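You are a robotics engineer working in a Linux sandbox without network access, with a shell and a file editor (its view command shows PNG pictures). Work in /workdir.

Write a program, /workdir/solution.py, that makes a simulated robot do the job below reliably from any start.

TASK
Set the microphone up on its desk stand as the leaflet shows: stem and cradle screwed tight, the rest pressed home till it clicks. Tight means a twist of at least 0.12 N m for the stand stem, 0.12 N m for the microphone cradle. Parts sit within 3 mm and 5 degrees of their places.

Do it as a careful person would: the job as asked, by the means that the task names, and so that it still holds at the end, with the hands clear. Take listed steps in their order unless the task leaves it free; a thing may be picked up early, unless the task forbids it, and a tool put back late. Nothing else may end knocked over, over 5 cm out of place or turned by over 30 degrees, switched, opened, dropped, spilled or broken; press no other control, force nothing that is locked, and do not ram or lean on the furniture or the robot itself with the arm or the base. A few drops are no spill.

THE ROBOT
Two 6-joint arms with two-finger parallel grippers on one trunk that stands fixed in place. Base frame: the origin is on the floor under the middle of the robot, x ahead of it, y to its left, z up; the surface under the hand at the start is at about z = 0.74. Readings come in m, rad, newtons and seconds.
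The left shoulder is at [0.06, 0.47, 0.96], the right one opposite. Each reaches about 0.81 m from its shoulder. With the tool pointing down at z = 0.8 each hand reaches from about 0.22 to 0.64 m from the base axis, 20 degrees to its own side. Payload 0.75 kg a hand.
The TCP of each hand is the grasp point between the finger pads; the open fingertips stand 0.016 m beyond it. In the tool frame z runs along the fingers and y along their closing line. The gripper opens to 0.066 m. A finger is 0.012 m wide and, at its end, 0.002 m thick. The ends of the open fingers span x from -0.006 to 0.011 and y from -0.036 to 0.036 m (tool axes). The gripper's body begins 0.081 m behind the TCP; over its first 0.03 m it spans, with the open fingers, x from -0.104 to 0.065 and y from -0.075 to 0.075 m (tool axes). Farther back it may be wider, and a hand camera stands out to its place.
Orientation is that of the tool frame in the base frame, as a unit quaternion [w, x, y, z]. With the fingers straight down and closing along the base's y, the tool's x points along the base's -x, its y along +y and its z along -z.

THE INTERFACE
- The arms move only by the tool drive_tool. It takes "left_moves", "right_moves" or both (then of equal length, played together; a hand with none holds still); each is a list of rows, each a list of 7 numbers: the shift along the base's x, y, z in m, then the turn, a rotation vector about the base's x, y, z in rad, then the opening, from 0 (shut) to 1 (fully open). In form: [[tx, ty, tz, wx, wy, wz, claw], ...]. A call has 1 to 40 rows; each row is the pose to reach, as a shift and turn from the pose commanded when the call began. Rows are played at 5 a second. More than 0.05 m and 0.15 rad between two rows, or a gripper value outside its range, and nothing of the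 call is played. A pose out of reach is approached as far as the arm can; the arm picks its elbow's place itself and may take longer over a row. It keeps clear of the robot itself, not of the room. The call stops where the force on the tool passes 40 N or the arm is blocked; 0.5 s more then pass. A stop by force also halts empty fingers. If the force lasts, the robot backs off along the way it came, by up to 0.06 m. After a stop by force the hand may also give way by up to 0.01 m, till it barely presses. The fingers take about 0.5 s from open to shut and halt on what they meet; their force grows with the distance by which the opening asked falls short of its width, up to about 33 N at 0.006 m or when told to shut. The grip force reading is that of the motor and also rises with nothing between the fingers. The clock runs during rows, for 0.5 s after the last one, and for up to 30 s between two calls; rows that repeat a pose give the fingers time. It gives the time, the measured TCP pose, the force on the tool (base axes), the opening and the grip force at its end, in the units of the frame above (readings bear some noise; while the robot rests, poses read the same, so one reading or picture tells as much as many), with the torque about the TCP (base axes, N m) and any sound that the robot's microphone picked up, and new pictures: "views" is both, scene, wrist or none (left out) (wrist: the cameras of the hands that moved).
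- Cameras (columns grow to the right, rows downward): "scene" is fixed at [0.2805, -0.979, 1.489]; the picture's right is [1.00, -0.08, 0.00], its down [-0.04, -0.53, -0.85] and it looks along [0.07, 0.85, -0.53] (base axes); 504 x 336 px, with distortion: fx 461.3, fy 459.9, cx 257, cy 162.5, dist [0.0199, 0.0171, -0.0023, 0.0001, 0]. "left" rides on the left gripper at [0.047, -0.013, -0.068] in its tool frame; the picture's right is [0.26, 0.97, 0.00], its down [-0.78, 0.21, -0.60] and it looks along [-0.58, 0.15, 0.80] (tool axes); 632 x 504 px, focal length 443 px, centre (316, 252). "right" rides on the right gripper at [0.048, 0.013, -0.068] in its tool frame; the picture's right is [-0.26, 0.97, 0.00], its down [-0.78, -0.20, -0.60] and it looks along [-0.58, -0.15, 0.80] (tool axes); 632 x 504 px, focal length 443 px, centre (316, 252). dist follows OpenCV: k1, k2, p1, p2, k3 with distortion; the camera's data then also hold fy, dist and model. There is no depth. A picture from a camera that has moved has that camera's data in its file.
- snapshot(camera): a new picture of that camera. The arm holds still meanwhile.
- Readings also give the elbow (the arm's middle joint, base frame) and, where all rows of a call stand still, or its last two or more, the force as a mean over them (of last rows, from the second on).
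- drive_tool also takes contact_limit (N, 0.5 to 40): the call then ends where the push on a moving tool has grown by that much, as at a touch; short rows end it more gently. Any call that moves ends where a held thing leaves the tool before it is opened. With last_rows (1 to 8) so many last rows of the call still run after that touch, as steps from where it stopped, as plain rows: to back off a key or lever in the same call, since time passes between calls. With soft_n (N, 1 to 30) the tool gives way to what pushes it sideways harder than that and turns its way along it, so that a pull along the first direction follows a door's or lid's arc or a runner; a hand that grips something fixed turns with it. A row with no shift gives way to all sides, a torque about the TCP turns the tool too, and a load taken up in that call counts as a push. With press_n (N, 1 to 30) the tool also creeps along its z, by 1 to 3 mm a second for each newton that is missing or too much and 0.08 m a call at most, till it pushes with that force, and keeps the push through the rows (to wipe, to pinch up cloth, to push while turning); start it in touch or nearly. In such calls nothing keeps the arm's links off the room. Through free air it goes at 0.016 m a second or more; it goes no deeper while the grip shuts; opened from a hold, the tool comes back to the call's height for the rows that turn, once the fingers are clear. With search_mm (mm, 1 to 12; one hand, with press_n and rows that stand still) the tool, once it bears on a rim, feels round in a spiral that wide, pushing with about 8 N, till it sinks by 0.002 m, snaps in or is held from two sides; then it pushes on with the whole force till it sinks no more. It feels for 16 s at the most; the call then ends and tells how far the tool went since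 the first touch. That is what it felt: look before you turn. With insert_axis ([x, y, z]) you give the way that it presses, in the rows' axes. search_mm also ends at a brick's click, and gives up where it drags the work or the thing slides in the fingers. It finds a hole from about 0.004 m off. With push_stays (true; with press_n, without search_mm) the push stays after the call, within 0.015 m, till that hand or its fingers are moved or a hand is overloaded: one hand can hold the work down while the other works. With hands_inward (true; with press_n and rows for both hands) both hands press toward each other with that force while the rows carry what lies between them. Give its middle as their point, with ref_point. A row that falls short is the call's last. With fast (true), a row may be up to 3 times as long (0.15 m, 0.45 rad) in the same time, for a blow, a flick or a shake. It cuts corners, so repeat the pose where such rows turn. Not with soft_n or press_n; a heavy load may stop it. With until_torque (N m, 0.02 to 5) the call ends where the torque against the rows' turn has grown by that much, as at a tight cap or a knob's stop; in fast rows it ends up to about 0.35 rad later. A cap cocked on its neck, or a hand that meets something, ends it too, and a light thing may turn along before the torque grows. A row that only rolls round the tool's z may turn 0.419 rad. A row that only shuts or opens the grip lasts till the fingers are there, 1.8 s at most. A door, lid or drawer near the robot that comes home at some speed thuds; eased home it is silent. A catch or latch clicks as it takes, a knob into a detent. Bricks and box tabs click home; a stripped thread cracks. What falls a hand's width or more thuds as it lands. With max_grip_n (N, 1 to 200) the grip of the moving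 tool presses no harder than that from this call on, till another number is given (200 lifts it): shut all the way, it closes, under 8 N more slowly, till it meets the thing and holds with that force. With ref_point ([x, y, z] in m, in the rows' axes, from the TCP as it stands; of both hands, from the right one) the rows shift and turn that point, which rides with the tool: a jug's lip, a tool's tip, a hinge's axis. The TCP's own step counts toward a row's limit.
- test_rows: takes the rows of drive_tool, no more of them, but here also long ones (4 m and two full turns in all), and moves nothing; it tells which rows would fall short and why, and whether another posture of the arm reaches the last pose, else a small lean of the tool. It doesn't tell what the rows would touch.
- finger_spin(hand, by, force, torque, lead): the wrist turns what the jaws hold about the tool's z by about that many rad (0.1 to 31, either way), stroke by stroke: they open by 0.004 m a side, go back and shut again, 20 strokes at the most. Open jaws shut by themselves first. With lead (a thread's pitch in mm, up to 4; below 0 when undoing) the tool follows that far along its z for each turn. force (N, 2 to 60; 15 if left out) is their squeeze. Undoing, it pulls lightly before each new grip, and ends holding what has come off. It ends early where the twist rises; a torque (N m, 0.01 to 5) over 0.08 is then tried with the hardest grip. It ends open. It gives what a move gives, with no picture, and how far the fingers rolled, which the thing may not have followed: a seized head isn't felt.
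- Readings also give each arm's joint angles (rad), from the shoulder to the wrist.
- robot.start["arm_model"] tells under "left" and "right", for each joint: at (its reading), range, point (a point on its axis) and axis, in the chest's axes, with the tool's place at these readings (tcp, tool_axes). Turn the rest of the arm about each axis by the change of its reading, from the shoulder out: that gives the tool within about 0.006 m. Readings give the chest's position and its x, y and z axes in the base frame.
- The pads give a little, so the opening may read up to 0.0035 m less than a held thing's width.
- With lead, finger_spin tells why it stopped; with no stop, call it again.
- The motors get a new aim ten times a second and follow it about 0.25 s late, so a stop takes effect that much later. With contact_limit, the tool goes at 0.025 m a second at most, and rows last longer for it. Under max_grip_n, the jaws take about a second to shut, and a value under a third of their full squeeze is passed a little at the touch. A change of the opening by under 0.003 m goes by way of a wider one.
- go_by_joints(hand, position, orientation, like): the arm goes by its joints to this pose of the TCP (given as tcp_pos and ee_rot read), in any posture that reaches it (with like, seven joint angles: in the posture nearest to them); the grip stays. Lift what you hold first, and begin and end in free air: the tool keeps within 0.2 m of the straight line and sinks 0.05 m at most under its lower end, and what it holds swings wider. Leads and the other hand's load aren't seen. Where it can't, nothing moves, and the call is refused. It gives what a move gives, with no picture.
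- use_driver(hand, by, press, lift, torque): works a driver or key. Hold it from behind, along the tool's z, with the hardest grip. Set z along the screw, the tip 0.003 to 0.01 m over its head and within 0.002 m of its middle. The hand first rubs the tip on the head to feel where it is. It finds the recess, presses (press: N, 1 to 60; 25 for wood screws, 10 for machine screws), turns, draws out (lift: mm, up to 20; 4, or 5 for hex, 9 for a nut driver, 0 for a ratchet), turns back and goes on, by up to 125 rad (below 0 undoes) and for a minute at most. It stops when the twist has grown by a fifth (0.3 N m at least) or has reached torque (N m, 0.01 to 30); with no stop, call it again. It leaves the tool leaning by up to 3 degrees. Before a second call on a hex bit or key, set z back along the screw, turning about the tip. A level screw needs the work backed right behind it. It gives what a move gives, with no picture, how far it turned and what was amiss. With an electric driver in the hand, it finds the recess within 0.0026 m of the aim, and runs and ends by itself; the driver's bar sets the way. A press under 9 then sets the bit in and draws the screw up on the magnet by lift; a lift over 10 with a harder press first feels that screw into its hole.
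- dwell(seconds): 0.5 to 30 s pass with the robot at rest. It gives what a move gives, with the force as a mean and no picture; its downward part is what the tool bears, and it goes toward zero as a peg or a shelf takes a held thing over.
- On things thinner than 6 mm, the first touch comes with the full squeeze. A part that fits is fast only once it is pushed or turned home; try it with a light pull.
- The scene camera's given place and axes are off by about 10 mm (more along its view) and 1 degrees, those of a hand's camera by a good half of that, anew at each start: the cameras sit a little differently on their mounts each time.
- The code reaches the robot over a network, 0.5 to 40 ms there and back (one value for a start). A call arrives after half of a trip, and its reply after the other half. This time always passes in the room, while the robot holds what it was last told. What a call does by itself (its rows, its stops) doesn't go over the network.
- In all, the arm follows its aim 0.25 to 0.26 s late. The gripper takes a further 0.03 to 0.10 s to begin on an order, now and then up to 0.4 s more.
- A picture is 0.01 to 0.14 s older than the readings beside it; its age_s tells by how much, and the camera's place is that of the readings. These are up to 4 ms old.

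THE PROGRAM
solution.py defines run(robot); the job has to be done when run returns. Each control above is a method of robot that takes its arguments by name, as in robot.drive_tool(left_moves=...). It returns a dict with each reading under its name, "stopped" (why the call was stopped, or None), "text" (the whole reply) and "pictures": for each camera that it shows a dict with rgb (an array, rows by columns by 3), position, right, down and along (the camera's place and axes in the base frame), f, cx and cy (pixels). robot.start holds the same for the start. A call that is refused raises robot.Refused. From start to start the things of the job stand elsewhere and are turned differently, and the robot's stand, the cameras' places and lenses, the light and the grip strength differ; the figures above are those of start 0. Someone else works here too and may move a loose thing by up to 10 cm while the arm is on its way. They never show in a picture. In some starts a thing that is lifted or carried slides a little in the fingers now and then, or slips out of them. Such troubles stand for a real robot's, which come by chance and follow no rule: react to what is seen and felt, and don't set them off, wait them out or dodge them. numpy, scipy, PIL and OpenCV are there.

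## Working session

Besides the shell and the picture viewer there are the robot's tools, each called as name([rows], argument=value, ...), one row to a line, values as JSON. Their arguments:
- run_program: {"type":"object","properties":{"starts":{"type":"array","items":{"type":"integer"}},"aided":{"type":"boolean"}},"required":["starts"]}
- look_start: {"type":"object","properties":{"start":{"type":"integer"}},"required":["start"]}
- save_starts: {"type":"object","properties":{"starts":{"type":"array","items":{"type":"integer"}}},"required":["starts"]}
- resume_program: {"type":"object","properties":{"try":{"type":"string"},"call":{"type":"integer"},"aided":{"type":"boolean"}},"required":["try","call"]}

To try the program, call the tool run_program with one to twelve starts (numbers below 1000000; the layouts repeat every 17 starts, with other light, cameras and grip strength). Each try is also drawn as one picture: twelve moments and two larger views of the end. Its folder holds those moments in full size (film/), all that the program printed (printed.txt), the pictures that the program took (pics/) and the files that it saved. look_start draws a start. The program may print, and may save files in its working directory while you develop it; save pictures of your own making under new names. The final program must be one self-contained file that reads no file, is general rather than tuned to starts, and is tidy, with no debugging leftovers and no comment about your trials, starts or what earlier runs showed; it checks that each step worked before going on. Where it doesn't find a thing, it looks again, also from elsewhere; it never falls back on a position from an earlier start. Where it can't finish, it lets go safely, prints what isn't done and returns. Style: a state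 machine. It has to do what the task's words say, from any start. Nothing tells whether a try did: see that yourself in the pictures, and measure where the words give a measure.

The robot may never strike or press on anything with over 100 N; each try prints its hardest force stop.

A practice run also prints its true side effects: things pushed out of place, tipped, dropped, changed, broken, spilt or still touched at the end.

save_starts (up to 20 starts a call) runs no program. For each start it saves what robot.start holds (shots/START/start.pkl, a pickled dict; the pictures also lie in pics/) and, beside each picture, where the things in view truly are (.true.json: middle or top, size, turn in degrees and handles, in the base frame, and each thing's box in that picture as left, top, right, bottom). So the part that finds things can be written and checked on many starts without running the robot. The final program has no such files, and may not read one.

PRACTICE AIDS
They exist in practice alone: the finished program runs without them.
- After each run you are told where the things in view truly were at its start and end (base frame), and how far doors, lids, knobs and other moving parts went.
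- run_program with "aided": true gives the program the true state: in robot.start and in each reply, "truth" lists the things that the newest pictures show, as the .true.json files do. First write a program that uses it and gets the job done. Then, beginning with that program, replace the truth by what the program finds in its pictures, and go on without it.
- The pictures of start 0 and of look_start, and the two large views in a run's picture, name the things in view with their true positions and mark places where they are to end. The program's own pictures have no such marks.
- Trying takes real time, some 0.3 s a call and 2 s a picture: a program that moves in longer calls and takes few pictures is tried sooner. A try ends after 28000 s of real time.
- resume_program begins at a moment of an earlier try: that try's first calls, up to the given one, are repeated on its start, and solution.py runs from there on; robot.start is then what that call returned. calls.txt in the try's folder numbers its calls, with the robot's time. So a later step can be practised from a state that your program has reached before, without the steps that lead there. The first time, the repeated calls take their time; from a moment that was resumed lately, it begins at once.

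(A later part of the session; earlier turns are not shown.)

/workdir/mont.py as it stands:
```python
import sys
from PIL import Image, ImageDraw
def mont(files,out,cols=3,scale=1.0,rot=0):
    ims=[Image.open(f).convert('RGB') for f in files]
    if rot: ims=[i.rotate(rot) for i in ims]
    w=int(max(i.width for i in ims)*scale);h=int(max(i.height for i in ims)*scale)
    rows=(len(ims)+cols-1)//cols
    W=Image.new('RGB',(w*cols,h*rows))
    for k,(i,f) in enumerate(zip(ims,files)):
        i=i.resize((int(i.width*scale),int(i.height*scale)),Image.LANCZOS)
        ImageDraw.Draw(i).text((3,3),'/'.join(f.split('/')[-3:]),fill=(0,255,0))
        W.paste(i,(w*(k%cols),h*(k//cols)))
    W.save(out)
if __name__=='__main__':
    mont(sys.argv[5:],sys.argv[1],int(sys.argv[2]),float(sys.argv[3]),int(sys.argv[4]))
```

```bash
cd /workdir && cat src/50_world.py
```

```text
# ---------------------------------------------------------------- what is known of the arms and the things

ARM_ERROR = np.r_[4 * MM, 4 * MM, 4 * MM, 0.006, 0.006, 0.01,
                  np.radians([0.8, 0.6, 0.7, 2.5, 1.6, 2.5]),
                  5 * MM, 5 * MM, 7 * MM, 0.008, 0.008, 0.008]
ARM_INDEX = {"left": np.arange(18), "right": np.arange(18, 36)}
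VIEW_ERROR = np.array([0.25 * MM] * 3 + [0.0006] * 3)
SEEN, CLEARLY_SEEN, SURELY_SEEN = 0.22, 0.34, 0.45
DECISIVE = 9
FRESH = np.array([7, 7, 0.2, 0.25, 0.25, 3])


def doubt(across, up=0.1 * MM, lean=0.001, yaw=0.001):
    """How far off a pose may be, along and about its own axes."""
    return np.array([across, across, up, lean, lean, yaw])


ON_TABLE, ON_STAND, IN_HAND, HELD_OUT, FALLEN = "on the table", "on the stand", "in a hand", "held out", "fallen"
UNREST = {
    ON_TABLE: doubt(1.5 * MM, 0.5 * MM, 0.004, 0.012),
    ON_STAND: doubt(1.2 * MM, 2 * MM, 0.006),
    IN_HAND: doubt(1.2 * MM, 1.5 * MM, 0.012, 0.03),
    HELD_OUT: doubt(2 * MM, 3 * MM, 0.02, 0.05),
    FALLEN: doubt(2 * MM, 0.5 * MM, 0.012, 0.04),
}
SHIFTS = {
    ON_TABLE: grid(*[range(-8, 9, 4)] * 2, [0]) * MM,
    ON_STAND: grid(*[[-4, 0, 4]] * 2, range(-8, 9, 4)) * MM,
    IN_HAND: np.vstack([grid(*[[-3, 0, 3]] * 2, [-4, 0]), grid([0], [0], range(-50, 10, 4))]) * MM,
    HELD_OUT: grid(*[range(-8, 9, 4)] * 2, range(-12, 13, 4)) * MM,
    FALLEN: grid(*[range(-10, 11, 4)] * 2, [0]) * MM,
}
SWIVELS = pose(R=spin(2, np.linspace(-0.3, 0.3, 8)))
SLIDES = np.array([pose(PAD + (x, 0, z), spin(1, angle)) @ pose(-PAD)
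                   for x, z, angle in grid([-0.005, 0, 0.005], [0, 0.005], [-0.36, -0.24, -0.12, 0.12, 0.24, 0.36])])
SWINGS = np.vstack([pose(pivot, spin(1, np.linspace(-1.1, 1.1, 23))) @ pose(-PAD) for pivot in (PAD, FINGERTIP)])
FAR_SHIFTS = pose(grid([0], [0], range(-60, 11, 5)) * MM)


@dataclass(eq=False)
class Spot:
    """A pose that a thing kept for a while: in the room, or in the axes of the tool on one side."""
    guess: np.ndarray
    index: np.ndarray
    rest: str
    side: str


class World:
    """A joint estimate of both arms' errors (stand, joint zeros, camera mount) and of the things' poses."""

    def __init__(self):
        self.views, self.mounts = [], {}
        self.forget()

    def forget(self):
        self.x, self.spread = np.zeros(36), np.tile(ARM_ERROR, 2)
        self.things, self.lost = {}, {}
        for view in self.views:
            view.sightings, view.block = {}, None

    def stand(self, side):
        return pose(SHOULDER[side]) @ twist(self.x[ARM_INDEX[side][:6]]) @ pose(-SHOULDER[side])

    def zeros(self, side):
        return self.x[ARM_INDEX[side][6:12]]

    def tool(self, side, q):
        return self.stand(side) @ chain(side, q + self.zeros(side))[0]

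    def joints(self, side, T, near=np.zeros(6)):
        return solve_joints(side, inverse(self.stand(side)) @ T, near) - self.zeros(side)

    def mount(self, side):
        return self.mounts[side] @ twist(self.x[ARM_INDEX[side][12:]])

    def camera(self, view):
        return self.tool(view.side, view.q) @ view.on_tool @ twist(self.x[ARM_INDEX[view.side][12:]])

    def new_spot(self, T, rest, side, spread):
        if rest in (ON_TABLE, ON_STAND):
            T = pose([*T[:2, 3], TABLE if rest == ON_TABLE else T[2, 3]], spin(2, yaw_of(T)))
        self.x, self.spread = np.r_[self.x, np.zeros(6)], np.r_[self.spread, UNREST[rest] * spread]
        return Spot(T, len(self.x) - 6 + np.arange(6), rest, side)

    def put(self, name, T, rest=ON_TABLE, side=None, spread=1.0):
        """Gives a thing a spot of its own: level and at its middle if it has fallen, between the pads if it is held."""
        spot = {FALLEN: pose(SHAPES[name].middle(T)), IN_HAND: T @ pose(pad_height(inverse(T)) * Z)}.get(rest, T)
        self.things[name] = self.new_spot(spot, rest, side, spread), inverse(spot) @ T

    def fix(self, name, to, offset):
        self.things[name] = self.things[to][0], offset

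    def group(self, name):
        """A thing and all that is fixed together with it, each with its pose in their spot's axes."""
        return {other: offset for other, (spot, offset) in self.things.items() if spot is self.things[name][0]}

    def renew(self, name, T, spread=1.0):
        """Gives a thing's whole group a new spot."""
        old = self.things[name][0]
        spot = self.new_spot(T, old.rest, old.side, spread)
        self.things.update({other: (spot, offset) for other, offset in self.group(name).items()})
        return spot

    def lose(self, name, place):
        """Forgets a thing's group, except where it was last and how it hangs together."""
        group = self.group(name)
        self.lost[name] = place, {other: inverse(group[name]) @ offset for other, offset in group.items()}
        for other in group:
            del self.things[other]

    def spot_pose(self, spot):
        return spot.guess @ twist(self.x[spot.index])

    def where(self, name):
        """A thing's pose in the room, or in the tool's axes while it is held."""
        spot, offset = self.things[name]
        return self.spot_pose(spot) @ offset

    def rest(self, name):
        return self.things[name][0].rest if name in self.things else None

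    def held_by(self, name):
        return self.things[name][0].side

    def solids(self, without=()):
        standing = [name for name in self.things if name not in without and not self.held_by(name)]
        return Solids.join(SHAPES[name].solids.placed(self.where(name)) for name in standing)

    def add(self, view):
        self.mounts.setdefault(view.side, view.on_tool)
        view.mask_fingers(self.mount(view.side))
        self.views.append(view)
        for old in self.views[-25:-24]:
            old.maps = {}
        return view

    def linearise(self, view, tolerance):
        """A view's share of the normal equations, with the view's own small pose error taken out."""
        side = view.side
        camera, mount, stand = self.camera(view), self.mount(side), self.stand(side)
        _, points, axes = chain(side, view.q + self.zeros(side))
        moves = np.hstack([adjoint(pose(SHOULDER[side])),
                           adjoint(stand) @ np.hstack([np.cross(points, axes), axes]).T, adjoint(camera)])
        spots = [spot for spot in view.sightings if spot]
        index = np.concatenate([ARM_INDEX[side]] + [spot.index for spot in spots])
        H = np.diag(np.r_[np.zeros(len(index)), VIEW_ERROR ** -2])
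        g = np.zeros(len(H))
        for spot, seen in view.sightings.items():
            J = np.zeros((6, len(H)))
            T = self.spot_pose(spot) if spot else pose()
            if spot and not spot.side:
                J[:, :18] = -adjoint(inverse(T)) @ moves
                J[:, -6:] = J[:, 12:18]
                T = inverse(camera) @ T
            else:
                T = inverse(mount) @ T
                J[:, 12:18] = -adjoint(inverse(T))
            if spot:
                first = 18 + 6 * spots.index(spot)
                J[:, first:first + 6] = np.eye(6)
            d = untwist(inverse(seen.T) @ T)
            seen.misfit = (d - seen.best) @ seen.H @ (d - seen.best)
            weight = 1 / (1 + seen.misfit / tolerance)
            H += weight * J.T @ seen.H @ J
            g += weight * J.T @ (seen.b - seen.H @ d)
        share = H[:-6, -6:] @ np.linalg.inv(H[-6:, -6:])
        return index, H[:-6, :-6] - share @ H[-6:, :-6], g[:-6] - share @ g[-6:], self.x[index]

    def solve(self, tolerance=60.0):
        H, g = np.diag(self.spread ** -2), -self.x / self.spread ** 2
        for view in self.views:
            if not view.block or np.abs(self.x[view.block[0]] - view.block[3]).max() > 0.001:
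                view.block = self.linearise(view, tolerance)
            index, block, pull, at = view.block
            H[np.ix_(index, index)] += block
            g[index] += pull - block @ (self.x[index] - at)
        self.x = self.x + np.linalg.solve(H, g)

    def before_camera(self, view, name):
        """The pose of a thing's spot in a camera's axes."""
        spot = self.things[name][0]
        return inverse(self.mount(view.side) if spot.side else self.camera(view)) @ self.spot_pose(spot)

    def edges(self, view, name, T):
        """The edges that a thing's group shows when its spot is at T before the camera, in the spot's axes."""
        mount, group = self.mount(view.side), self.group(name)
        places = {other: (T if other in group else self.before_camera(view, other)) @ offset
                  for other, (spot, offset) in self.things.items() if spot.side in (None, view.side)}
        solids = {other: SHAPES[other].solids.placed(place) for other, place in places.items()}
        edges = []
        for member, offset in group.items():
            points, tangents, kinds = SHAPES[member].outline(inverse(T @ offset)[:3, 3])
            near = apply(T @ offset, points)
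            others = Solids.join(solid for other, solid in solids.items() if other != member)
            seen = ~(others.hides(np.zeros(3), near) | fingers_hide(view.width, mount[:3, 3], apply(mount, near)))
            edges.append((apply(offset, points[seen]), tangents[seen] @ offset[:3, :3].T, kinds[seen]))
        return [np.concatenate(x) for x in zip(*edges)]

    def follow(self, view, name, T, reaches, loose):
        """Pulls a spot before the camera on to the edges in one picture. Returns the last Sighting or None."""
        seen, start = None, T
        for reach in reaches:
            seen = view.measure(T, *self.edges(view, name, T), reach, loose, untwist(inverse(T) @ start))
            if not seen:
                break
            T = seen.pose
        return seen

    def observe(self, views, reaches=(5, 4, 3)):
        """Fits all things that stand in the room to the views and updates the estimate."""
        standing = {spot: name for name, (spot, _) in self.things.items() if not spot.side}
        for reach in reaches:
            for view in views:
                view.sightings, view.block = {}, None
                for spot, name in standing.items():
                    T = self.before_camera(view, name)
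                    far = reach * np.linalg.norm(T[:3, 3]) / view.focal
                    seen = self.follow(view, name, T, [reach], doubt(far, far, 0.02, 0.05))
                    if seen and seen.quality > SEEN:
                        view.sightings[spot] = seen
            self.solve()

    def in_view(self, view, name):
        T = self.before_camera(view, name)
        pixels, _, usable = view.edge_pixels(T, *self.edges(view, name, T)[:2])
        return (usable & ((pixels > 8) & (pixels < view.size - 8)).all(1)).sum() >= 40

    def quality(self, view, name):
        """How well a thing's edges show in a view about where it is believed to be (None if out of sight)."""
        seen = self.follow(view, name, self.before_camera(view, name), (5, 3), doubt(0.5 * MM, 0.3 * MM, 0.003, 0.01))
        return seen.quality if seen and seen.count >= 30 else None

    def shows(self, views, name):
        """The usual quality of a thing in those views that have it in sight, or None."""
        qualities = [quality for view in views if (quality := self.quality(view, name)) is not None]
        return np.median(qualities) / SHAPES[name].plain if qualities else None

    def likely_poses(self, view, name):
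        """Poses before the camera to which a thing's spot may have been shifted, turned or have slid in the fingers.

        They come in sets, the likelier first.
        """
        spot, expected = self.things[name][0], self.before_camera(view, name)
        poses = [expected @ pose(SHIFTS[spot.rest])]
        if name == "base":
            poses.append(expected @ SWIVELS)
        if spot.side:
            poses.append(inverse(self.mount(spot.side)) @ SLIDES @ self.spot_pose(spot))
        yield np.vstack(poses)
        if spot.side:
            yield np.vstack(inverse(self.mount(spot.side)) @ SWINGS[:, None] @ self.spot_pose(spot) @ FAR_SHIFTS)

    def refit(self, view, name):
        """Fits a thing anew to a close view, also some way off where it is expected. Returns whether it shows."""
        spot, expected = self.things[name][0], self.before_camera(view, name)
        loose, camera = UNREST[spot.rest], self.spot_pose(spot) @ inverse(expected)
        guess = spot.guess if spot.rest == IN_HAND else self.spot_pose(spot)

        def merit(seen):
            off = untwist(inverse(expected) @ seen.pose) / loose
            return seen.support - min(off @ off / 3, DECISIVE)

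        def ranked(starts, reaches):
            fits = (self.follow(view, name, T, reaches, loose) for T in starts)
            return sorted(filter(None, fits), key=merit, reverse=True)

        rough = []
        for starts in self.likely_poses(view, name):
            rough += ranked(starts, (12, 7))[:4]
            fits = ranked([expected] + [seen.pose for seen in rough], (7, 5, 3))
            if fits and fits[0].quality > CLEARLY_SEEN:
                break
        if not fits or fits[0].quality < SEEN:
            return False
        best = fits[0]
        moved = best.surprise(inverse(camera) @ guess, loose) > (16 if spot.side else 36)
        spot = self.renew(name, camera @ best.pose if moved else guess)
        self.x[spot.index] = untwist(inverse(spot.guess) @ camera @ best.pose)
        view.sightings[spot], view.block = best, None
        self.solve()
        return True

    def fit_mount(self, views):
        """Finds where a camera sits from the fingers, which stay put in its pictures while all else moves."""
        stack = np.array([view.rgb for view in views])
        light = stack.max((0, 3))
        dark = cv2.morphologyEx(np.uint8(light < 0.55 * np.percentile(light, 75)), cv2.MORPH_OPEN, round_kernel(3))
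        plain = np.full_like(stack[0], 200)
        for contour in sorted(cv2.findContours(dark, cv2.RETR_EXTERNAL, cv2.CHAIN_APPROX_SIMPLE)[0],
                              key=cv2.contourArea)[-2:]:
            cv2.fillConvexPoly(plain, cv2.convexHull(contour), (30, 30, 30))
        still = self.add(copy.copy(views[-1]))
        for image, reaches in ((plain, (70, 50, 30, 20, 10, 6)), (stack.mean(0), (4, 3))):
            still.rgb, still.maps = image, {}
            for reach in reaches:
                mount = self.mount(still.side)
                seen = still.measure(inverse(mount), *still.finger_outline(mount), reach, ARM_ERROR[12:] * 2)
                still.sightings, still.block = {None: seen}, None
                self.solve(np.inf)
        for view in views:
            view.mask_fingers(self.mount(view.side))
        return seen.quality > 0.3

    def spot_disc(self, view):
        """Looks for the base as a dark disc on the wood, which works while the camera's pose is still rough."""
        step, corner = 0.004, np.array([0.15, -0.5, TABLE + 0.006])
        cells = corner + step * grid(np.arange(150), np.arange(250), [0])
        back = inverse(self.camera(view))
        pixels = view.project(apply(back, cells))
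        wood, shown = view.lookup(view.wood(), pixels)
        red = view.lookup(view.rgb[..., 0], pixels)[0]
        dark = ~wood & (red < 0.75 * np.median(red[wood & shown]) if (wood & shown).any() else False)
        wood, dark, shown = (np.float32(x & shown).reshape(150, 250) for x in (wood, dark, shown))
        radius = np.hypot(*np.mgrid[-20:21, -20:21]) * step
        best, found = 0.6, None
        for scale in (0.86, 0.93, 1.0, 1.07, 1.15):
            score = 1.0
            for image, inner, outer in ((dark, 0.035, 0.055), (wood, 0.061, 0.07)):
                kernel = np.float32((radius > inner * scale) & (radius < outer * scale))
                share = [cv2.filter2D(x, -1, kernel / kernel.sum(), borderType=cv2.BORDER_CONSTANT)
                         for x in (image, shown)]
                score = score * share[0] / np.maximum(share[1], 0.7)
            if score.max() > best:
                best, found = score.max(), back @ pose(cells[score.argmax()] - 0.006 * scale * Z)
                found[:3, 3] /= scale
        if found is None:
            return None
        mount = self.mount(view.side)
        for reach in (10, 8, 6, 4, 3, 3):
            edges = SHAPES["disc"].outline(inverse(found)[:3, 3])
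            shown = ~fingers_hide(view.width, mount[:3, 3], apply(mount @ found, edges[0]))
            seen = view.measure(found, *(x[shown] for x in edges), reach, doubt(0.01, 0.01, 0.03))
            if not seen:
                return None
            found = seen.pose
        return seen if seen.quality > 0.5 and seen.count > 50 else None

    def anchor(self, views):
        """A first correction of the arms from the base's disc alone. Returns the views that agree on it."""
        discs = {view: seen for view in views if (seen := self.spot_disc(view))}
        if len(discs) < 4:
            return []
        middle = np.median([(self.camera(view) @ seen.T)[:3, 3] for view, seen in discs.items()], 0)
        self.put("base", pose(middle), spread=FRESH * [5, 5, 1, 1, 1, 0.01])
        for view, seen in discs.items():
            view.sightings = {self.things["base"][0]: seen}
        for tolerance in (1e4, 3e3, 1e3, 300, 100, 30, 30):
            for view in discs:
                view.block = None
            self.solve(tolerance)
        return [view for view, seen in discs.items() if seen.misfit < 150]

    def scan(self, shape, views, poses, reach):
        """How well the views show a shape's edges at each of some poses with about the same axes."""
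        total, count = np.zeros(len(poses)), np.zeros(len(poses))
        tiles = np.round((poses[:, :2, 3] - poses[:, :2, 3].mean(0)) / 0.07) @ [1000, 1]
        for view in views:
            before = inverse(self.camera(view)) @ poses
            for tile in np.unique(tiles):
                inside = np.flatnonzero(tiles == tile)
                T = pose(before[inside, :3, 3].mean(0), before[0, :3, :3])
                if (np.abs(view.project(T[:3, 3]) - view.centre) > view.size * 0.8).any():
                    continue
                points, tangents, _ = shape.outline(inverse(T)[:3, 3])
                _, normals, usable = view.edge_pixels(T, points, tangents)
                keep = np.flatnonzero(usable)
                keep = keep[np.linspace(0, len(keep) - 1, min(len(keep), 70)).astype(int)]
                pixels = view.project(apply(np.float32(before[inside]), np.float32(points[keep])))
                edge, shown = view.lookup(view.edge_maps(reach), pixels, direction_bin(normals[keep]))
                total[inside] += (edge * shown).sum(1) / max(len(keep), 1) / 100
                count[inside] += shown.sum(1) / max(len(keep), 1)
        return total / (count + 0.15 * len(views))

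    def free_places(self, middle, span, step):
        """Points within span of the middle on which a thing may rest: on the free table or on the base."""
        cells = middle * [1, 1, 0] + grid(*(np.arange(-s, s + 1e-6, step) for s in span), [TABLE])
        solids = self.solids()
        cells[solids.distance(cells + DISC_TOP / 2 * Z) < 0, 2] += DISC_TOP
        room = solids.distance(cells + 0.01 * Z)
        return cells[room >= min(0.008, room.max())]

    def search(self, shape, views, stances, cells, reach=3, count=1):
        """The few unlike poses, of all stances at all cells, at which the views show a shape best."""
        poses = shifted(stances[:, None], cells)
        scores = np.array([self.scan(shape, views, row, reach) for row in poses])
        best = []
        for _ in range(count):
            best.append(poses.reshape(-1, 4, 4)[scores.argmax()])
            scores[np.abs((poses - best[-1])[..., :3, 2:] * [0.03, 1]).max((2, 3)) < 0.02] = -1
        return best

    def polish(self, shape, views, T, random):
        """Improves the rough pose of a resting thing by random trials in ever smaller steps."""
        middle, lean = pose(shape.height / 2 * Z), min(0.15, 0.02 / shape.height)
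        level, solids = (T @ middle)[2, 2:], self.solids()
        for size in np.geomspace(1, 0.12, 14):
            step = random.normal(size=(6, 200)) * np.linspace(0, 1.5 * size, 200)
            R = spin(0, lean * step[3]) @ spin(1, lean * step[4]) @ spin(2, 0.3 * bool(shape.tubes) * step[5])
            trials = T @ middle @ pose(0.007 * step[:3].T, R) @ inverse(middle)
            raised = np.abs((trials @ middle)[:, 2, 2:] - level) @ [0.2, 3] * (0.2 if shape.tubes else 1)
            sunk = solids.distance((trials @ middle)[:, :3, 3]) < 0
            T = trials[np.argmax(self.scan(shape, views, trials, 5 if size > 0.4 else 3) - raised - sunk)]
        return T
```

```bash
cd /workdir && cat src/80_job.py; cat dev/lib.py
```

```text
# ---------------------------------------------------------------- the job

LOOSE, ENTERED, FAST, CHECKED = "not put on", "put on but not fast", "fast but not checked", "done"
STIFF_TWIST, TIGHT_TWIST, AMPLE_TWIST = 0.09, 0.19, 0.36
MOST_TROUBLES = 12


class Job:
    """The state machine. Each state is a method that returns the next state; the last returns None."""

    def __init__(self, robot):
        self.robot, self.world = robot, World()
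        self.room = Room(self.world)
        self.hands = {side: Hand(robot, side, self.world, self.room) for side in ("right", "left")}
        for side, hand in self.hands.items():
            self.world.add(View(side, robot.start["pictures"][side], hand.q, hand.width))
        self.scout = Scout(self.world, self.room, self.hands)
        self.planner = Planner(self.world, self.room, self.hands)
        self.stage = dict.fromkeys(PARTS, LOOSE)
        self.name = self.hand = self.lie = self.missing = None
        self.stiff, self.troubles_in_hand, self.misses = False, 0, []
        self.presses, self.has_clicked = 0, False
        self.troubles = dict.fromkeys([None, *PARTS], 0)

    def run(self):
        state = self.survey
        while state:
            try:
                state = state()
            except Exception as trouble:
                print("Trouble:", trouble)
                self.missing = getattr(trouble, "missing", self.missing)
                self.troubles[self.name] += getattr(trouble, "weight", 1)
                state = self.recover if self.troubles[self.name] < 2 * MOST_TROUBLES else self.finish

    # ---- helpers

    @property
    def part(self):
        return PARTS[self.name]

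    @property
    def opening(self):
        """How far the fingers open to let go of the held part."""
        return min(FULL_OPENING, self.hand.width + 0.031)

    def seat(self):
        return self.world.where("base") @ self.part.seat

    def off_seat(self, q=None):
        """The part's pose in the axes of its seat; if it is held, also for another posture of the arm."""
        T, side = self.world.where(self.name), self.world.held_by(self.name)
        if side:
            T = self.world.tool(side, self.hands[side].q if q is None else q) @ T
        return inverse(self.seat()) @ T

    def is_on(self, highest=None):
        """Whether the part is over its seat, and past the rim or else not over a given height."""
        *across, height = self.off_seat()[:3, 3]
        highest = highest or (self.part.entry + self.part.inside) / 2 - 0.3 * MM
        return np.hypot(*across) < 7 * MM and -4 * MM < height < highest

    def over_seat(self, height):
        """The pose that the held part is to have at a height over its seat."""
        return self.seat() @ pose(height * Z) @ self.lie

    def aim(self, height):
        return self.over_seat(height) @ inverse(self.world.where(self.name))

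    def reach_for(self, hand, name, hold, opening, distance=BACK_OFF):
        """Brings the open fingers round a thing, looking at it from close by first."""
        hand.grip(opening)
        hand.travel(hand.joints(hand.eased(standing_off(self.world.where(name) @ hold, distance)), np.zeros(6)))
        view = self.scout.glance(hand, name)
        least = CLEARLY_SEEN - 0.03 * (1 + self.troubles[self.name])
        if self.world.rest(name) == ON_TABLE and (self.world.shows([view], name) or 0) < least:
            raise Missing(name)
        hand.move(hand.eased(backed(self.world.where(name) @ hold, distance / 2)))
        hand.settle(self.world.where(name) @ hold, PAD, within=2 * MM)

    def close_on(self, hand, name, hold):
        """Looks once more, centres the fingers and grips."""
        self.scout.glance(hand, name)
        hand.settle(self.world.where(name) @ hold, PAD)
        hand.grip(0)
        if not -0.0045 < hand.width - width_in(name, hold) < 0.002:
            raise Trouble(f"the fingers did not close on the {name}")

    def line_up(self, offset):
        """Brings the held part to just over the rim, at an offset from the middle."""
        self.lie[:3, 3] = offset
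        for _ in range(3):
            self.hand.settle(self.aim(self.part.entry + 4 * MM), self.world.where(self.name)[:3, 3], 0.8 * MM, 0.004)
            self.scout.glance(self.hand, self.name, "base")
            if np.linalg.norm((self.off_seat()[:3, 3] - offset)[:2]) < 1.2 * MM:
                break

    def take_over(self, hand):
        """Notes that the part now goes with the hand."""
        self.hand, self.troubles_in_hand, self.misses, hand.clicked = hand, 0, [], False
        self.world.put(self.name, inverse(hand.tool) @ self.world.where(self.name), IN_HAND, hand.side)

    def let_go(self):
        """Leaves the part on the stand."""
        hand, height = self.hand, np.clip(self.off_seat()[2, 3], 0, self.part.entry)
        hand.push(0.5)
        self.world.put(self.name, self.seat() @ pose(height * Z, self.lie[:3, :3]), ON_STAND)
        hand.grip(self.opening)
        hand.back_off(self.part.back_off)

    def set_down(self):
        """Lowers the held part on to a free spot of the table till it bears, and leaves it there."""
        world, hand = self.world, self.scout.use(self.hand)
        world.refit(hand.view(), self.name)
        T = self.planner.put_down(hand, self.name)
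        hand.travel(hand.joints(shifted(T, SET_DOWN_FROM * Z) @ inverse(world.where(self.name)), np.zeros(6)))
        world.refit(hand.view(), self.name)
        hand.clicked = False
        hand.lower(shifted(T, -0.015 * Z), 3)
        hand.push(0.5)
        world.put(self.name, shifted(T, (hand.tool @ world.where(self.name) - T)[:3, 3] * [1, 1, 0]),
                  ON_TABLE if lean_of(T) < 0.1 else FALLEN, spread=2)
        hand.grip(hand.width + GAP)
        hand.back_off(BACK_OFF)

    # ---- states

    def survey(self):
        self.scout.survey()
        return self.choose

    def choose(self):
        """Picks the next step from what is done and what is in hand."""
        self.name = next((name for name, stage in self.stage.items() if stage != CHECKED), None)
        if not self.name or self.troubles[self.name] > MOST_TROUBLES:
            return self.finish
        if self.world.lost:
            return self.find
        if self.world.held_by(self.name):
            return self.carry if self.troubles_in_hand < 3 else self.regrip
        stage = self.stage[self.name]
        if stage == FAST:
            return self.check
        if self.part.turning_height and self.planner.upright_ease(self.world.where("base")) < 0.2 * (stage == LOOSE):
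            return self.draw_base_near
        return self.screw if stage == ENTERED and self.part.turning_height else self.pick

    def find(self):
        for name in sorted(self.world.lost, key=lambda name: name != "base"):
            self.scout.find(name)
        if self.world.rest(self.name) != ON_STAND:
            self.stage[self.name] = LOOSE
        elif self.stage[self.name] == LOOSE and self.is_on():
            self.stage[self.name] = ENTERED
        return self.choose

    def draw_base_near(self):
        """Slides the base a little, so that an upright hand reaches over it."""
        world, shift = self.world, self.planner.base_shift()
        hand, hold = self.planner.drag(shift)
        opening = width_in("base", hold) + GAP
        self.reach_for(self.scout.use(hand), "base", hold, opening)
        self.close_on(hand, "base", hold)
        start = hand.tool
        hand.settle(shifted(start, shift), step=0.004, within=1.5 * MM)
        for name in ["base"] + [self.name] * (world.rest(self.name) == ON_STAND):
            world.renew(name, hand.tool @ inverse(start) @ world.where(name))
        hand.grip(opening)
        hand.back_off(BACK_OFF)
        self.scout.glance(hand, "base")
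        return self.choose

    def pick(self):
        hand, hold = self.planner.pick(self.name)
        opening = opening_for(self.name, hold, lean_of(self.world.where(self.name)) > 0.5)
        self.reach_for(self.scout.use(hand), self.name, hold, opening)
        self.close_on(hand, self.name, hold)
        self.take_over(hand)
        if self.stage[self.name] == ENTERED:
            self.lie = pose(R=spin(2, yaw_of(self.off_seat())))
            return self.press
        hand.move(shifted(hand.tool, LIFT * Z), step=0.006)
        self.scout.glance(hand, self.name)
        return self.carry

    def regrip(self):
        """Gives up a hold with which the part does not go on."""
        return self.hand_over if self.name == "shield" and self.troubles_in_hand < 5 else self.put_down

    def put_down(self):
        """Puts the part down in order to take it up in a better way."""
        self.troubles[self.name] += 1
        self.set_down()
        return self.choose

    def hand_over(self):
        giver, opening = self.hand, self.opening
        taker = self.room.other_hand(giver.side)
        if not (plan := self.planner.hand_over(giver, taker, self.name)):
            return self.put_down
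        posture, hold = plan
        giver.travel(posture)
        self.scout.glance(giver, self.name)
        held = self.world.things[self.name]
        self.world.put(self.name, giver.tool @ self.world.where(self.name), HELD_OUT)
        try:
            self.reach_for(taker, self.name, hold, opening_for(self.name, hold))
            self.close_on(taker, self.name, hold)
        except Exception as trouble:
            self.world.things[self.name] = held
            raise Trouble(f"the {self.name} was not handed over: {trouble}")
        giver.grip(opening)
        self.take_over(taker)
        giver.back_off(BACK_OFF)
        self.scout.glance(taker, self.name)
        self.troubles[self.name] += 1
        return self.choose

    def carry(self):
        """Brings the held part over its partner."""
        hand, part = self.hand, self.part
        self.lie = self.planner.place(hand, self.name)
        if self.lie is None:
            return self.regrip
        mouth = apply(self.seat(), grid([-0.012, 0.012], [-0.012, 0.012], part.entry + np.array([-0.02, -0.01, 0])))
        self.scout.peek(self.scout.use(hand), self.aim(part.entry + HOVER), "base", mouth)
        hand.travel(hand.joints(self.aim(part.entry + HOVER)))
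        self.scout.glance(hand, self.name, "base")
        return self.enter

    def enter(self):
        """Lowers the held part past its partner's rim, and tries again close by where it meets the rim."""
        hand, part = self.hand, self.part
        hand.clicked, drifts = False, []
        for _ in range(8):
            if self.planner.place(hand, self.name) is None:
                raise Trouble(f"the {self.name} has slid in the fingers")
            eye = (inverse(self.seat()) @ hand.tool @ self.world.mount(hand.side))[:3, 3]
            offset = likeliest_hole([self.off_seat(q)[:3, 3] for q in self.misses], eye)
            offset = offset - sum(drifts) / (len(drifts) + 1)
            self.line_up(offset)
            for q in hand.lower(self.over_seat(part.inside - 2 * MM), 5 if part.turning_height else 3)[:1]:
                self.misses.append(q)
                drifts.append((self.off_seat(q)[:3, 3] - offset) * [1, 1, 0])
            self.world.put(self.name, self.world.where(self.name), IN_HAND, hand.side)
            self.scout.glance(hand, self.name, "base")
            if self.is_on():
                self.stage[self.name], self.lie[:2, 3] = ENTERED, self.off_seat()[:2, 3] / 2
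                self.presses, self.has_clicked = 0, False
                return self.start_thread if part.turning_height else self.press
            hand.move(shifted(hand.tool, max(0.004, part.entry + 0.004 - self.off_seat()[2, 3]) * Z))
        raise Trouble(f"the {self.name} does not go on")

    def start_thread(self):
        """Gives the part its first bit of a turn, so that it stays on when let go."""
        hand, turns = self.hand, pose(R=spin(2, -0.07 * np.arange(9)))
        tools = self.over_seat(self.off_seat()[2, 3]) @ turns @ inverse(self.world.where(self.name))
        passed = backed(tools), backed(tools, BACK_OFF / 2)
        good = self.planner.rate(hand, tools, passed, self.opening, (self.name,)) > 0.15
        count = max(1, np.argmin(np.r_[good & within_range(hand.joints(tools)), False]))
        hand.follow(hand.joints(tools[:count]), 4)
        self.lie, self.stiff = self.lie @ turns[count - 1], False
        self.let_go()
        return self.choose

    def screw(self):
        """Turns the part down stroke by stroke with an upright hand, till it is tight."""
        stroke = self.planner.stroke(self.name)
        if not stroke:
            return self.draw_base_near
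        hand, first, last, way_in = stroke
        width = SHAPES[self.name].width(self.part.turning_height)
        opening = min(width + GAP, FULL_OPENING)

        def hold(roll):
            T = self.world.where(self.name)
            q = self.planner.upright_posture(hand, self.name, T) + [0, 0, 0, 0, 0, roll]
            return inverse(T) @ self.world.tool(hand.side, q) @ pose(-1.5 * MM * X)

        self.reach_for(self.scout.use(hand), self.name, hold(way_in), opening, HIGH_BACK_OFF)
        for _ in range(int(45 / (last - first))):
            hand.roll(first - hand.q[5], 0.3)
            self.scout.glance(hand, self.name, "base")
            if not self.is_on(self.part.entry + 2 * MM):
                raise Missing(self.name)
            hand.settle(self.world.where(self.name) @ hold(first), PAD)
            hand.grip(0)
            if abs(hand.width - width) > 0.0045:
                raise Trouble(f"the fingers did not close on the {self.name}")
            if not self.stiff:
                hand.push(8)
                self.stiff = bool(hand.roll(last - first, 0.1, until_torque=0.1)["stopped"])
            tight = self.stiff and self.tighten(hand, last + 0.1)
            hand.push(0.5)
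            hand.grip(opening)
            if tight:
                self.stage[self.name] = FAST
                hand.roll(way_in - hand.q[5], 0.3)
                hand.back_off(HIGH_BACK_OFF)
                return self.check
        raise Trouble(f"the {self.name} does not come tight")

    def tighten(self, hand, last):
        """Twists on in small steps up to the last roll, pressing the base to the table. Returns whether it is tight."""
        hand.push(10)
        twists = [0, 0]
        while hand.q[5] < last:
            hand.roll(0.025 if twists[-1] > TIGHT_TWIST else 0.05, 0.1, hold=3)
            twists.append(hand.twist)
            if twists[-1] > AMPLE_TWIST or sum(twist > TIGHT_TWIST for twist in twists) >= 14:
                return True
            if len(twists) > 7 and np.mean(twists[-4:]) < STIFF_TWIST:
                self.stiff = False
                break
        return False

    def press(self):
        """Pushes the part down till it clicks."""
        hand = self.hand
        hand.lower(self.over_seat(-0.008), 9 + 4 * min(self.presses, 2))
        hand.push(6)
        if not hand.clicked:
            self.scout.glance(hand, self.name, "base")
            if not self.is_on():
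                self.stage[self.name] = LOOSE
                raise Trouble(f"the {self.name} has missed its place")
        self.let_go()
        self.presses, self.has_clicked = self.presses + 1, self.has_clicked or hand.clicked
        if not self.has_clicked and self.presses < 3:
            raise Trouble(f"the {self.name} did not click")
        self.stage[self.name] = FAST
        return self.check

    def check(self):
        """Looks whether the part sits in its place."""
        self.scout.inspect(self.name)
        if not self.is_on(2.5 * MM) or lean_of(self.off_seat()) > 0.07:
            self.stage[self.name] = ENTERED
            raise Trouble(f"the {self.name} is not in its place")
        self.world.fix(self.name, "base", self.part.seat)
        self.stage[self.name] = CHECKED
        return self.choose

    def recover(self):
        """Gets the hands clear after a failed step and notes what has gone missing."""
        world, name = self.world, self.name
        if name is None:
            return self.survey
        for hand in sorted(self.hands.values(), key=lambda hand: bool(hand.load)):
            if hand.load:
                hand.grip(0)
            if hand.has_dropped:
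                place = (hand.tool @ hand.load[1])[:3, 3]
                world.lose(name, np.r_[place[:2], TABLE])
                self.stage[name] = LOOSE
            if not hand.load:
                hand.clear_out()
            elif self.stage[name] == ENTERED:
                self.let_go()
            else:
                self.troubles_in_hand += 1
                hand.withdraw(0.03 * Z)
        doubtful = [self.missing]
        if world.rest(name) != ON_STAND:
            doubtful.append(name)
        elif self.missing in ("base", name):
            doubtful = ["base", name]
        for thing in doubtful:
            if thing in world.things and not world.held_by(thing):
                world.lose(thing, world.where(thing)[:3, 3])
        self.missing = None
        return self.choose

    def finish(self):
        """Puts down what is still held, takes the hands away and tells how the job stands."""
        for hand in sorted(self.hands.values(), key=lambda hand: not hand.load):
            steps = [self.set_down, hand.lower_load, hand.clear_out] if hand.load else []
            for step in steps + [lambda: self.scout.park(hand)]:
                try:
                    step()
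                except Exception as trouble:
                    print("Trouble:", trouble)
        left = [f"the {name} is {stage}" for name, stage in self.stage.items() if stage != CHECKED]
        print("Not done: " + "; ".join(left) + "." if left else "The microphone is set up.")


def run(robot):
    Job(robot).run()
import glob,pickle,time,sys,json,os
exec(''.join(open(f).read()+'\n' for f in sorted(glob.glob(os.environ.get('SRC','/workdir/src')+'/[0-7]*.py'))))
np.set_printoptions(precision=4, suppress=True, linewidth=170)
NAMES={'stand stem':'stem','microphone body':'body','mesh grille':'grille','microphone cradle':'cradle','stand base':'base','shield holder':'holder','pop shield':'shield'}
def fused(side,r):
    q=np.delete(r[side+'_joint angles'],2)*JOINT_SIGN[side];T=chain(side,q)[0];W=np.array([3.]*3+[1.]*3)
    e=np.r_[r[side+'_tcp_pos']-T[:3,3],unrot(from_quaternion(r[side+'_ee_rot'])@T[:3,:3].T)];J=jacobian(side,q)*W[:,None]
    return q+np.linalg.solve(J.T@J+np.eye(6),J.T@(W*e))
def load(run):
    V=[]
    for r in pickle.load(open(run+'/log.pkl','rb')):
        for c,p in (r.get('pictures') or {}).items():
            if c=='scene': continue
            st=r.get('_last',r);v=View(c,p,fused(c,st),st[c+'_gripper_width']);v.truth=r.get('truth');V.append(v)
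    return V
def true_poses(things):
    P={}
    for t in things:
        n=NAMES.get(t['name'])
        if not n: continue
        R=rot([0,0,np.radians(t['yaw'])]);p=np.array([*t['centre'][:2],0.74])
        if n=='base': p-=R@[0.008,0,0]
        P[n]=pose(p,R)
    return P
def shot_truth(s):
    P={}
    for f in glob.glob('/workdir/shots/%d/pics/*.true.json'%(s%17)):
        j=json.load(open(f));P.update(true_poses(j if isinstance(j,list) else j['things']))
    return P
def draw(w,v,names=None,sc=1,up=True):
    im=cv2.resize((255*(v.rgb[...,::-1]/255.)**.7).astype(np.uint8),None,fx=sc,fy=sc,interpolation=cv2.INTER_CUBIC);m=w.mount(v.side)
    for n in names or w.things:
        if w.held_by(n) not in(None,v.side): continue
        T=w.before_camera(v,n);eye=inverse(T)[:3,3];p,t,k=SHAPES[n].outline(eye);h=SHAPES[n].solids.hides(eye,p)|fingers_hide(v.width,m[:3,3],apply(m@T,p))
        for u in v.project(apply(T,p[~h])):
            if (abs(u)<2000).all(): cv2.circle(im,tuple(((u+.5)*sc).astype(int).tolist()),0 if sc<2 else 1,(0,255,0),-1)
    return np.ascontiguousarray(im[::-1,::-1]) if up else im
def tile(ims,cols,out,sc=1):
    ims=ims+[0*ims[0]]*(-len(ims)%cols)
    cv2.imwrite(out,cv2.resize(np.vstack([np.hstack(ims[i:i+cols]) for i in range(0,len(ims),cols)]),None,fx=sc,fy=sc,interpolation=cv2.INTER_AREA))
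def thaw(run):
    d=pickle.load(open(run+'/state.pkl','rb'));V=[]
    for r in d['views']:
        v=View.__new__(View);v.__dict__.update(r);v.size=np.array([632,504]);v.centre=np.array([315.5,251.5]);v.sightings,v.block,v.maps={},None,{};v.open_pixels=np.ones((504,632),bool);V.append(v)
    return V,d
```

```bash
cd /workdir && grep -n -E "^  v(6[6-9]|7[0-3]) " runs/055_start19/log.txt; grep -n -E "^  v(66|67|68|81|82|83) " runs/055_start23/log.txt; grep -n -E "^  v(19|20|21) " runs/048_start71/log.txt; python mont.py m1.png 3 0.6 0 runs/055_start19/ov/06[789].jpg runs/055_start19/ov/07[012].jpg
```

```text
184:  v66 c342 l grille q0.51/120 d[-0.2  0.4 -0.1][0. 0. 0.]
186:  v67 c345 l grille q0.41/118 d[-0.2 -0.1  0. ][0. 0. 0.]
188:  v68 c348 l grille q0.24/110 d[ 3.2 -2.6 -2.8][-5.9 -4.9 -0.1]
190:  v69 c353 l base q0.46/150 d[-0.1 -0.4 -0. ][0.1 0.  0. ] grille q0.25/112 d[-0.   0.  -2.3][-0.8 -0.1  0. ] off[-58.7 -11.4  71.2] l11.0
191:  v70 c356 l grille q0.25/112 d[ 0.1 -0.2 -0.1][0.1 0.1 0. ] base None off[ 0.6 -1.1 50.5] l0.3
193:  v71 c358 l grille q0.25/112 d[ 0.2 -0.1 -0.4][0.3 0.1 0. ] base None off[ 0.4  0.4 39.2] l0.4
198:  v72 c363 l grille q0.24/111 d[ 0.  -0.  -0.1][ 0.2 -0.2  0. ] base None off[ 0.5 -0.9 19. ] l0.2
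205:  v73 c375 l base q0.49/524 d[ 0.  -0.4 -0. ][ 0.   0.  -0.1]
206:  v73 c375 l grille q0.48/124 d[-0.1  1.6 -7.7][ 0.  -0.1  0. ]
179:  v66 c369 r body q0.43/155 d[-0.5 -0.1 -0.2][ 0.  -0.1  0. ]
181:  v67 c372 r body q0.28/130 d[ -4.1  -1.5 -18. ][-0.1  1.1  0. ]
242:  v81 c455 r grille q0.48/98 d[-0.5 -0.7  0.2][0.4 0.2 0. ]
244:  v82 c461 r base q0.49/161 d[ 0.1 -0.1 -0. ][-0.1  0.   0. ] grille q0.31/98 d[ 0.   0.  -0.2][-0.3 -0.1  0. ] off[-31.9 -51.   55.3] l22.6
245:  v83 c464 r grille q0.46/98 d[-0.1  0.  -0.1][ 0.  -0.1  0. ] base None off[-0.8 -0.5 49.8] l0.2
9:  v19 c40 r stem q0.34/182 d[ 0.1 -0.1  0.1][-0.1  0.   0. ]
11:  v20 c44 r stem q0.33/153 d[-0.2  1.   0.3][ 0.1 -0.1  0. ]
13:  v21 c46 r base q0.61/79 d[0.6 0.2 0.4][0.  0.  0.1] stem q0.36/152 d[-0.   0.1 -0.1][0.1 0.1 0. ] off[43.1  9.5 37.7] l7.6
```

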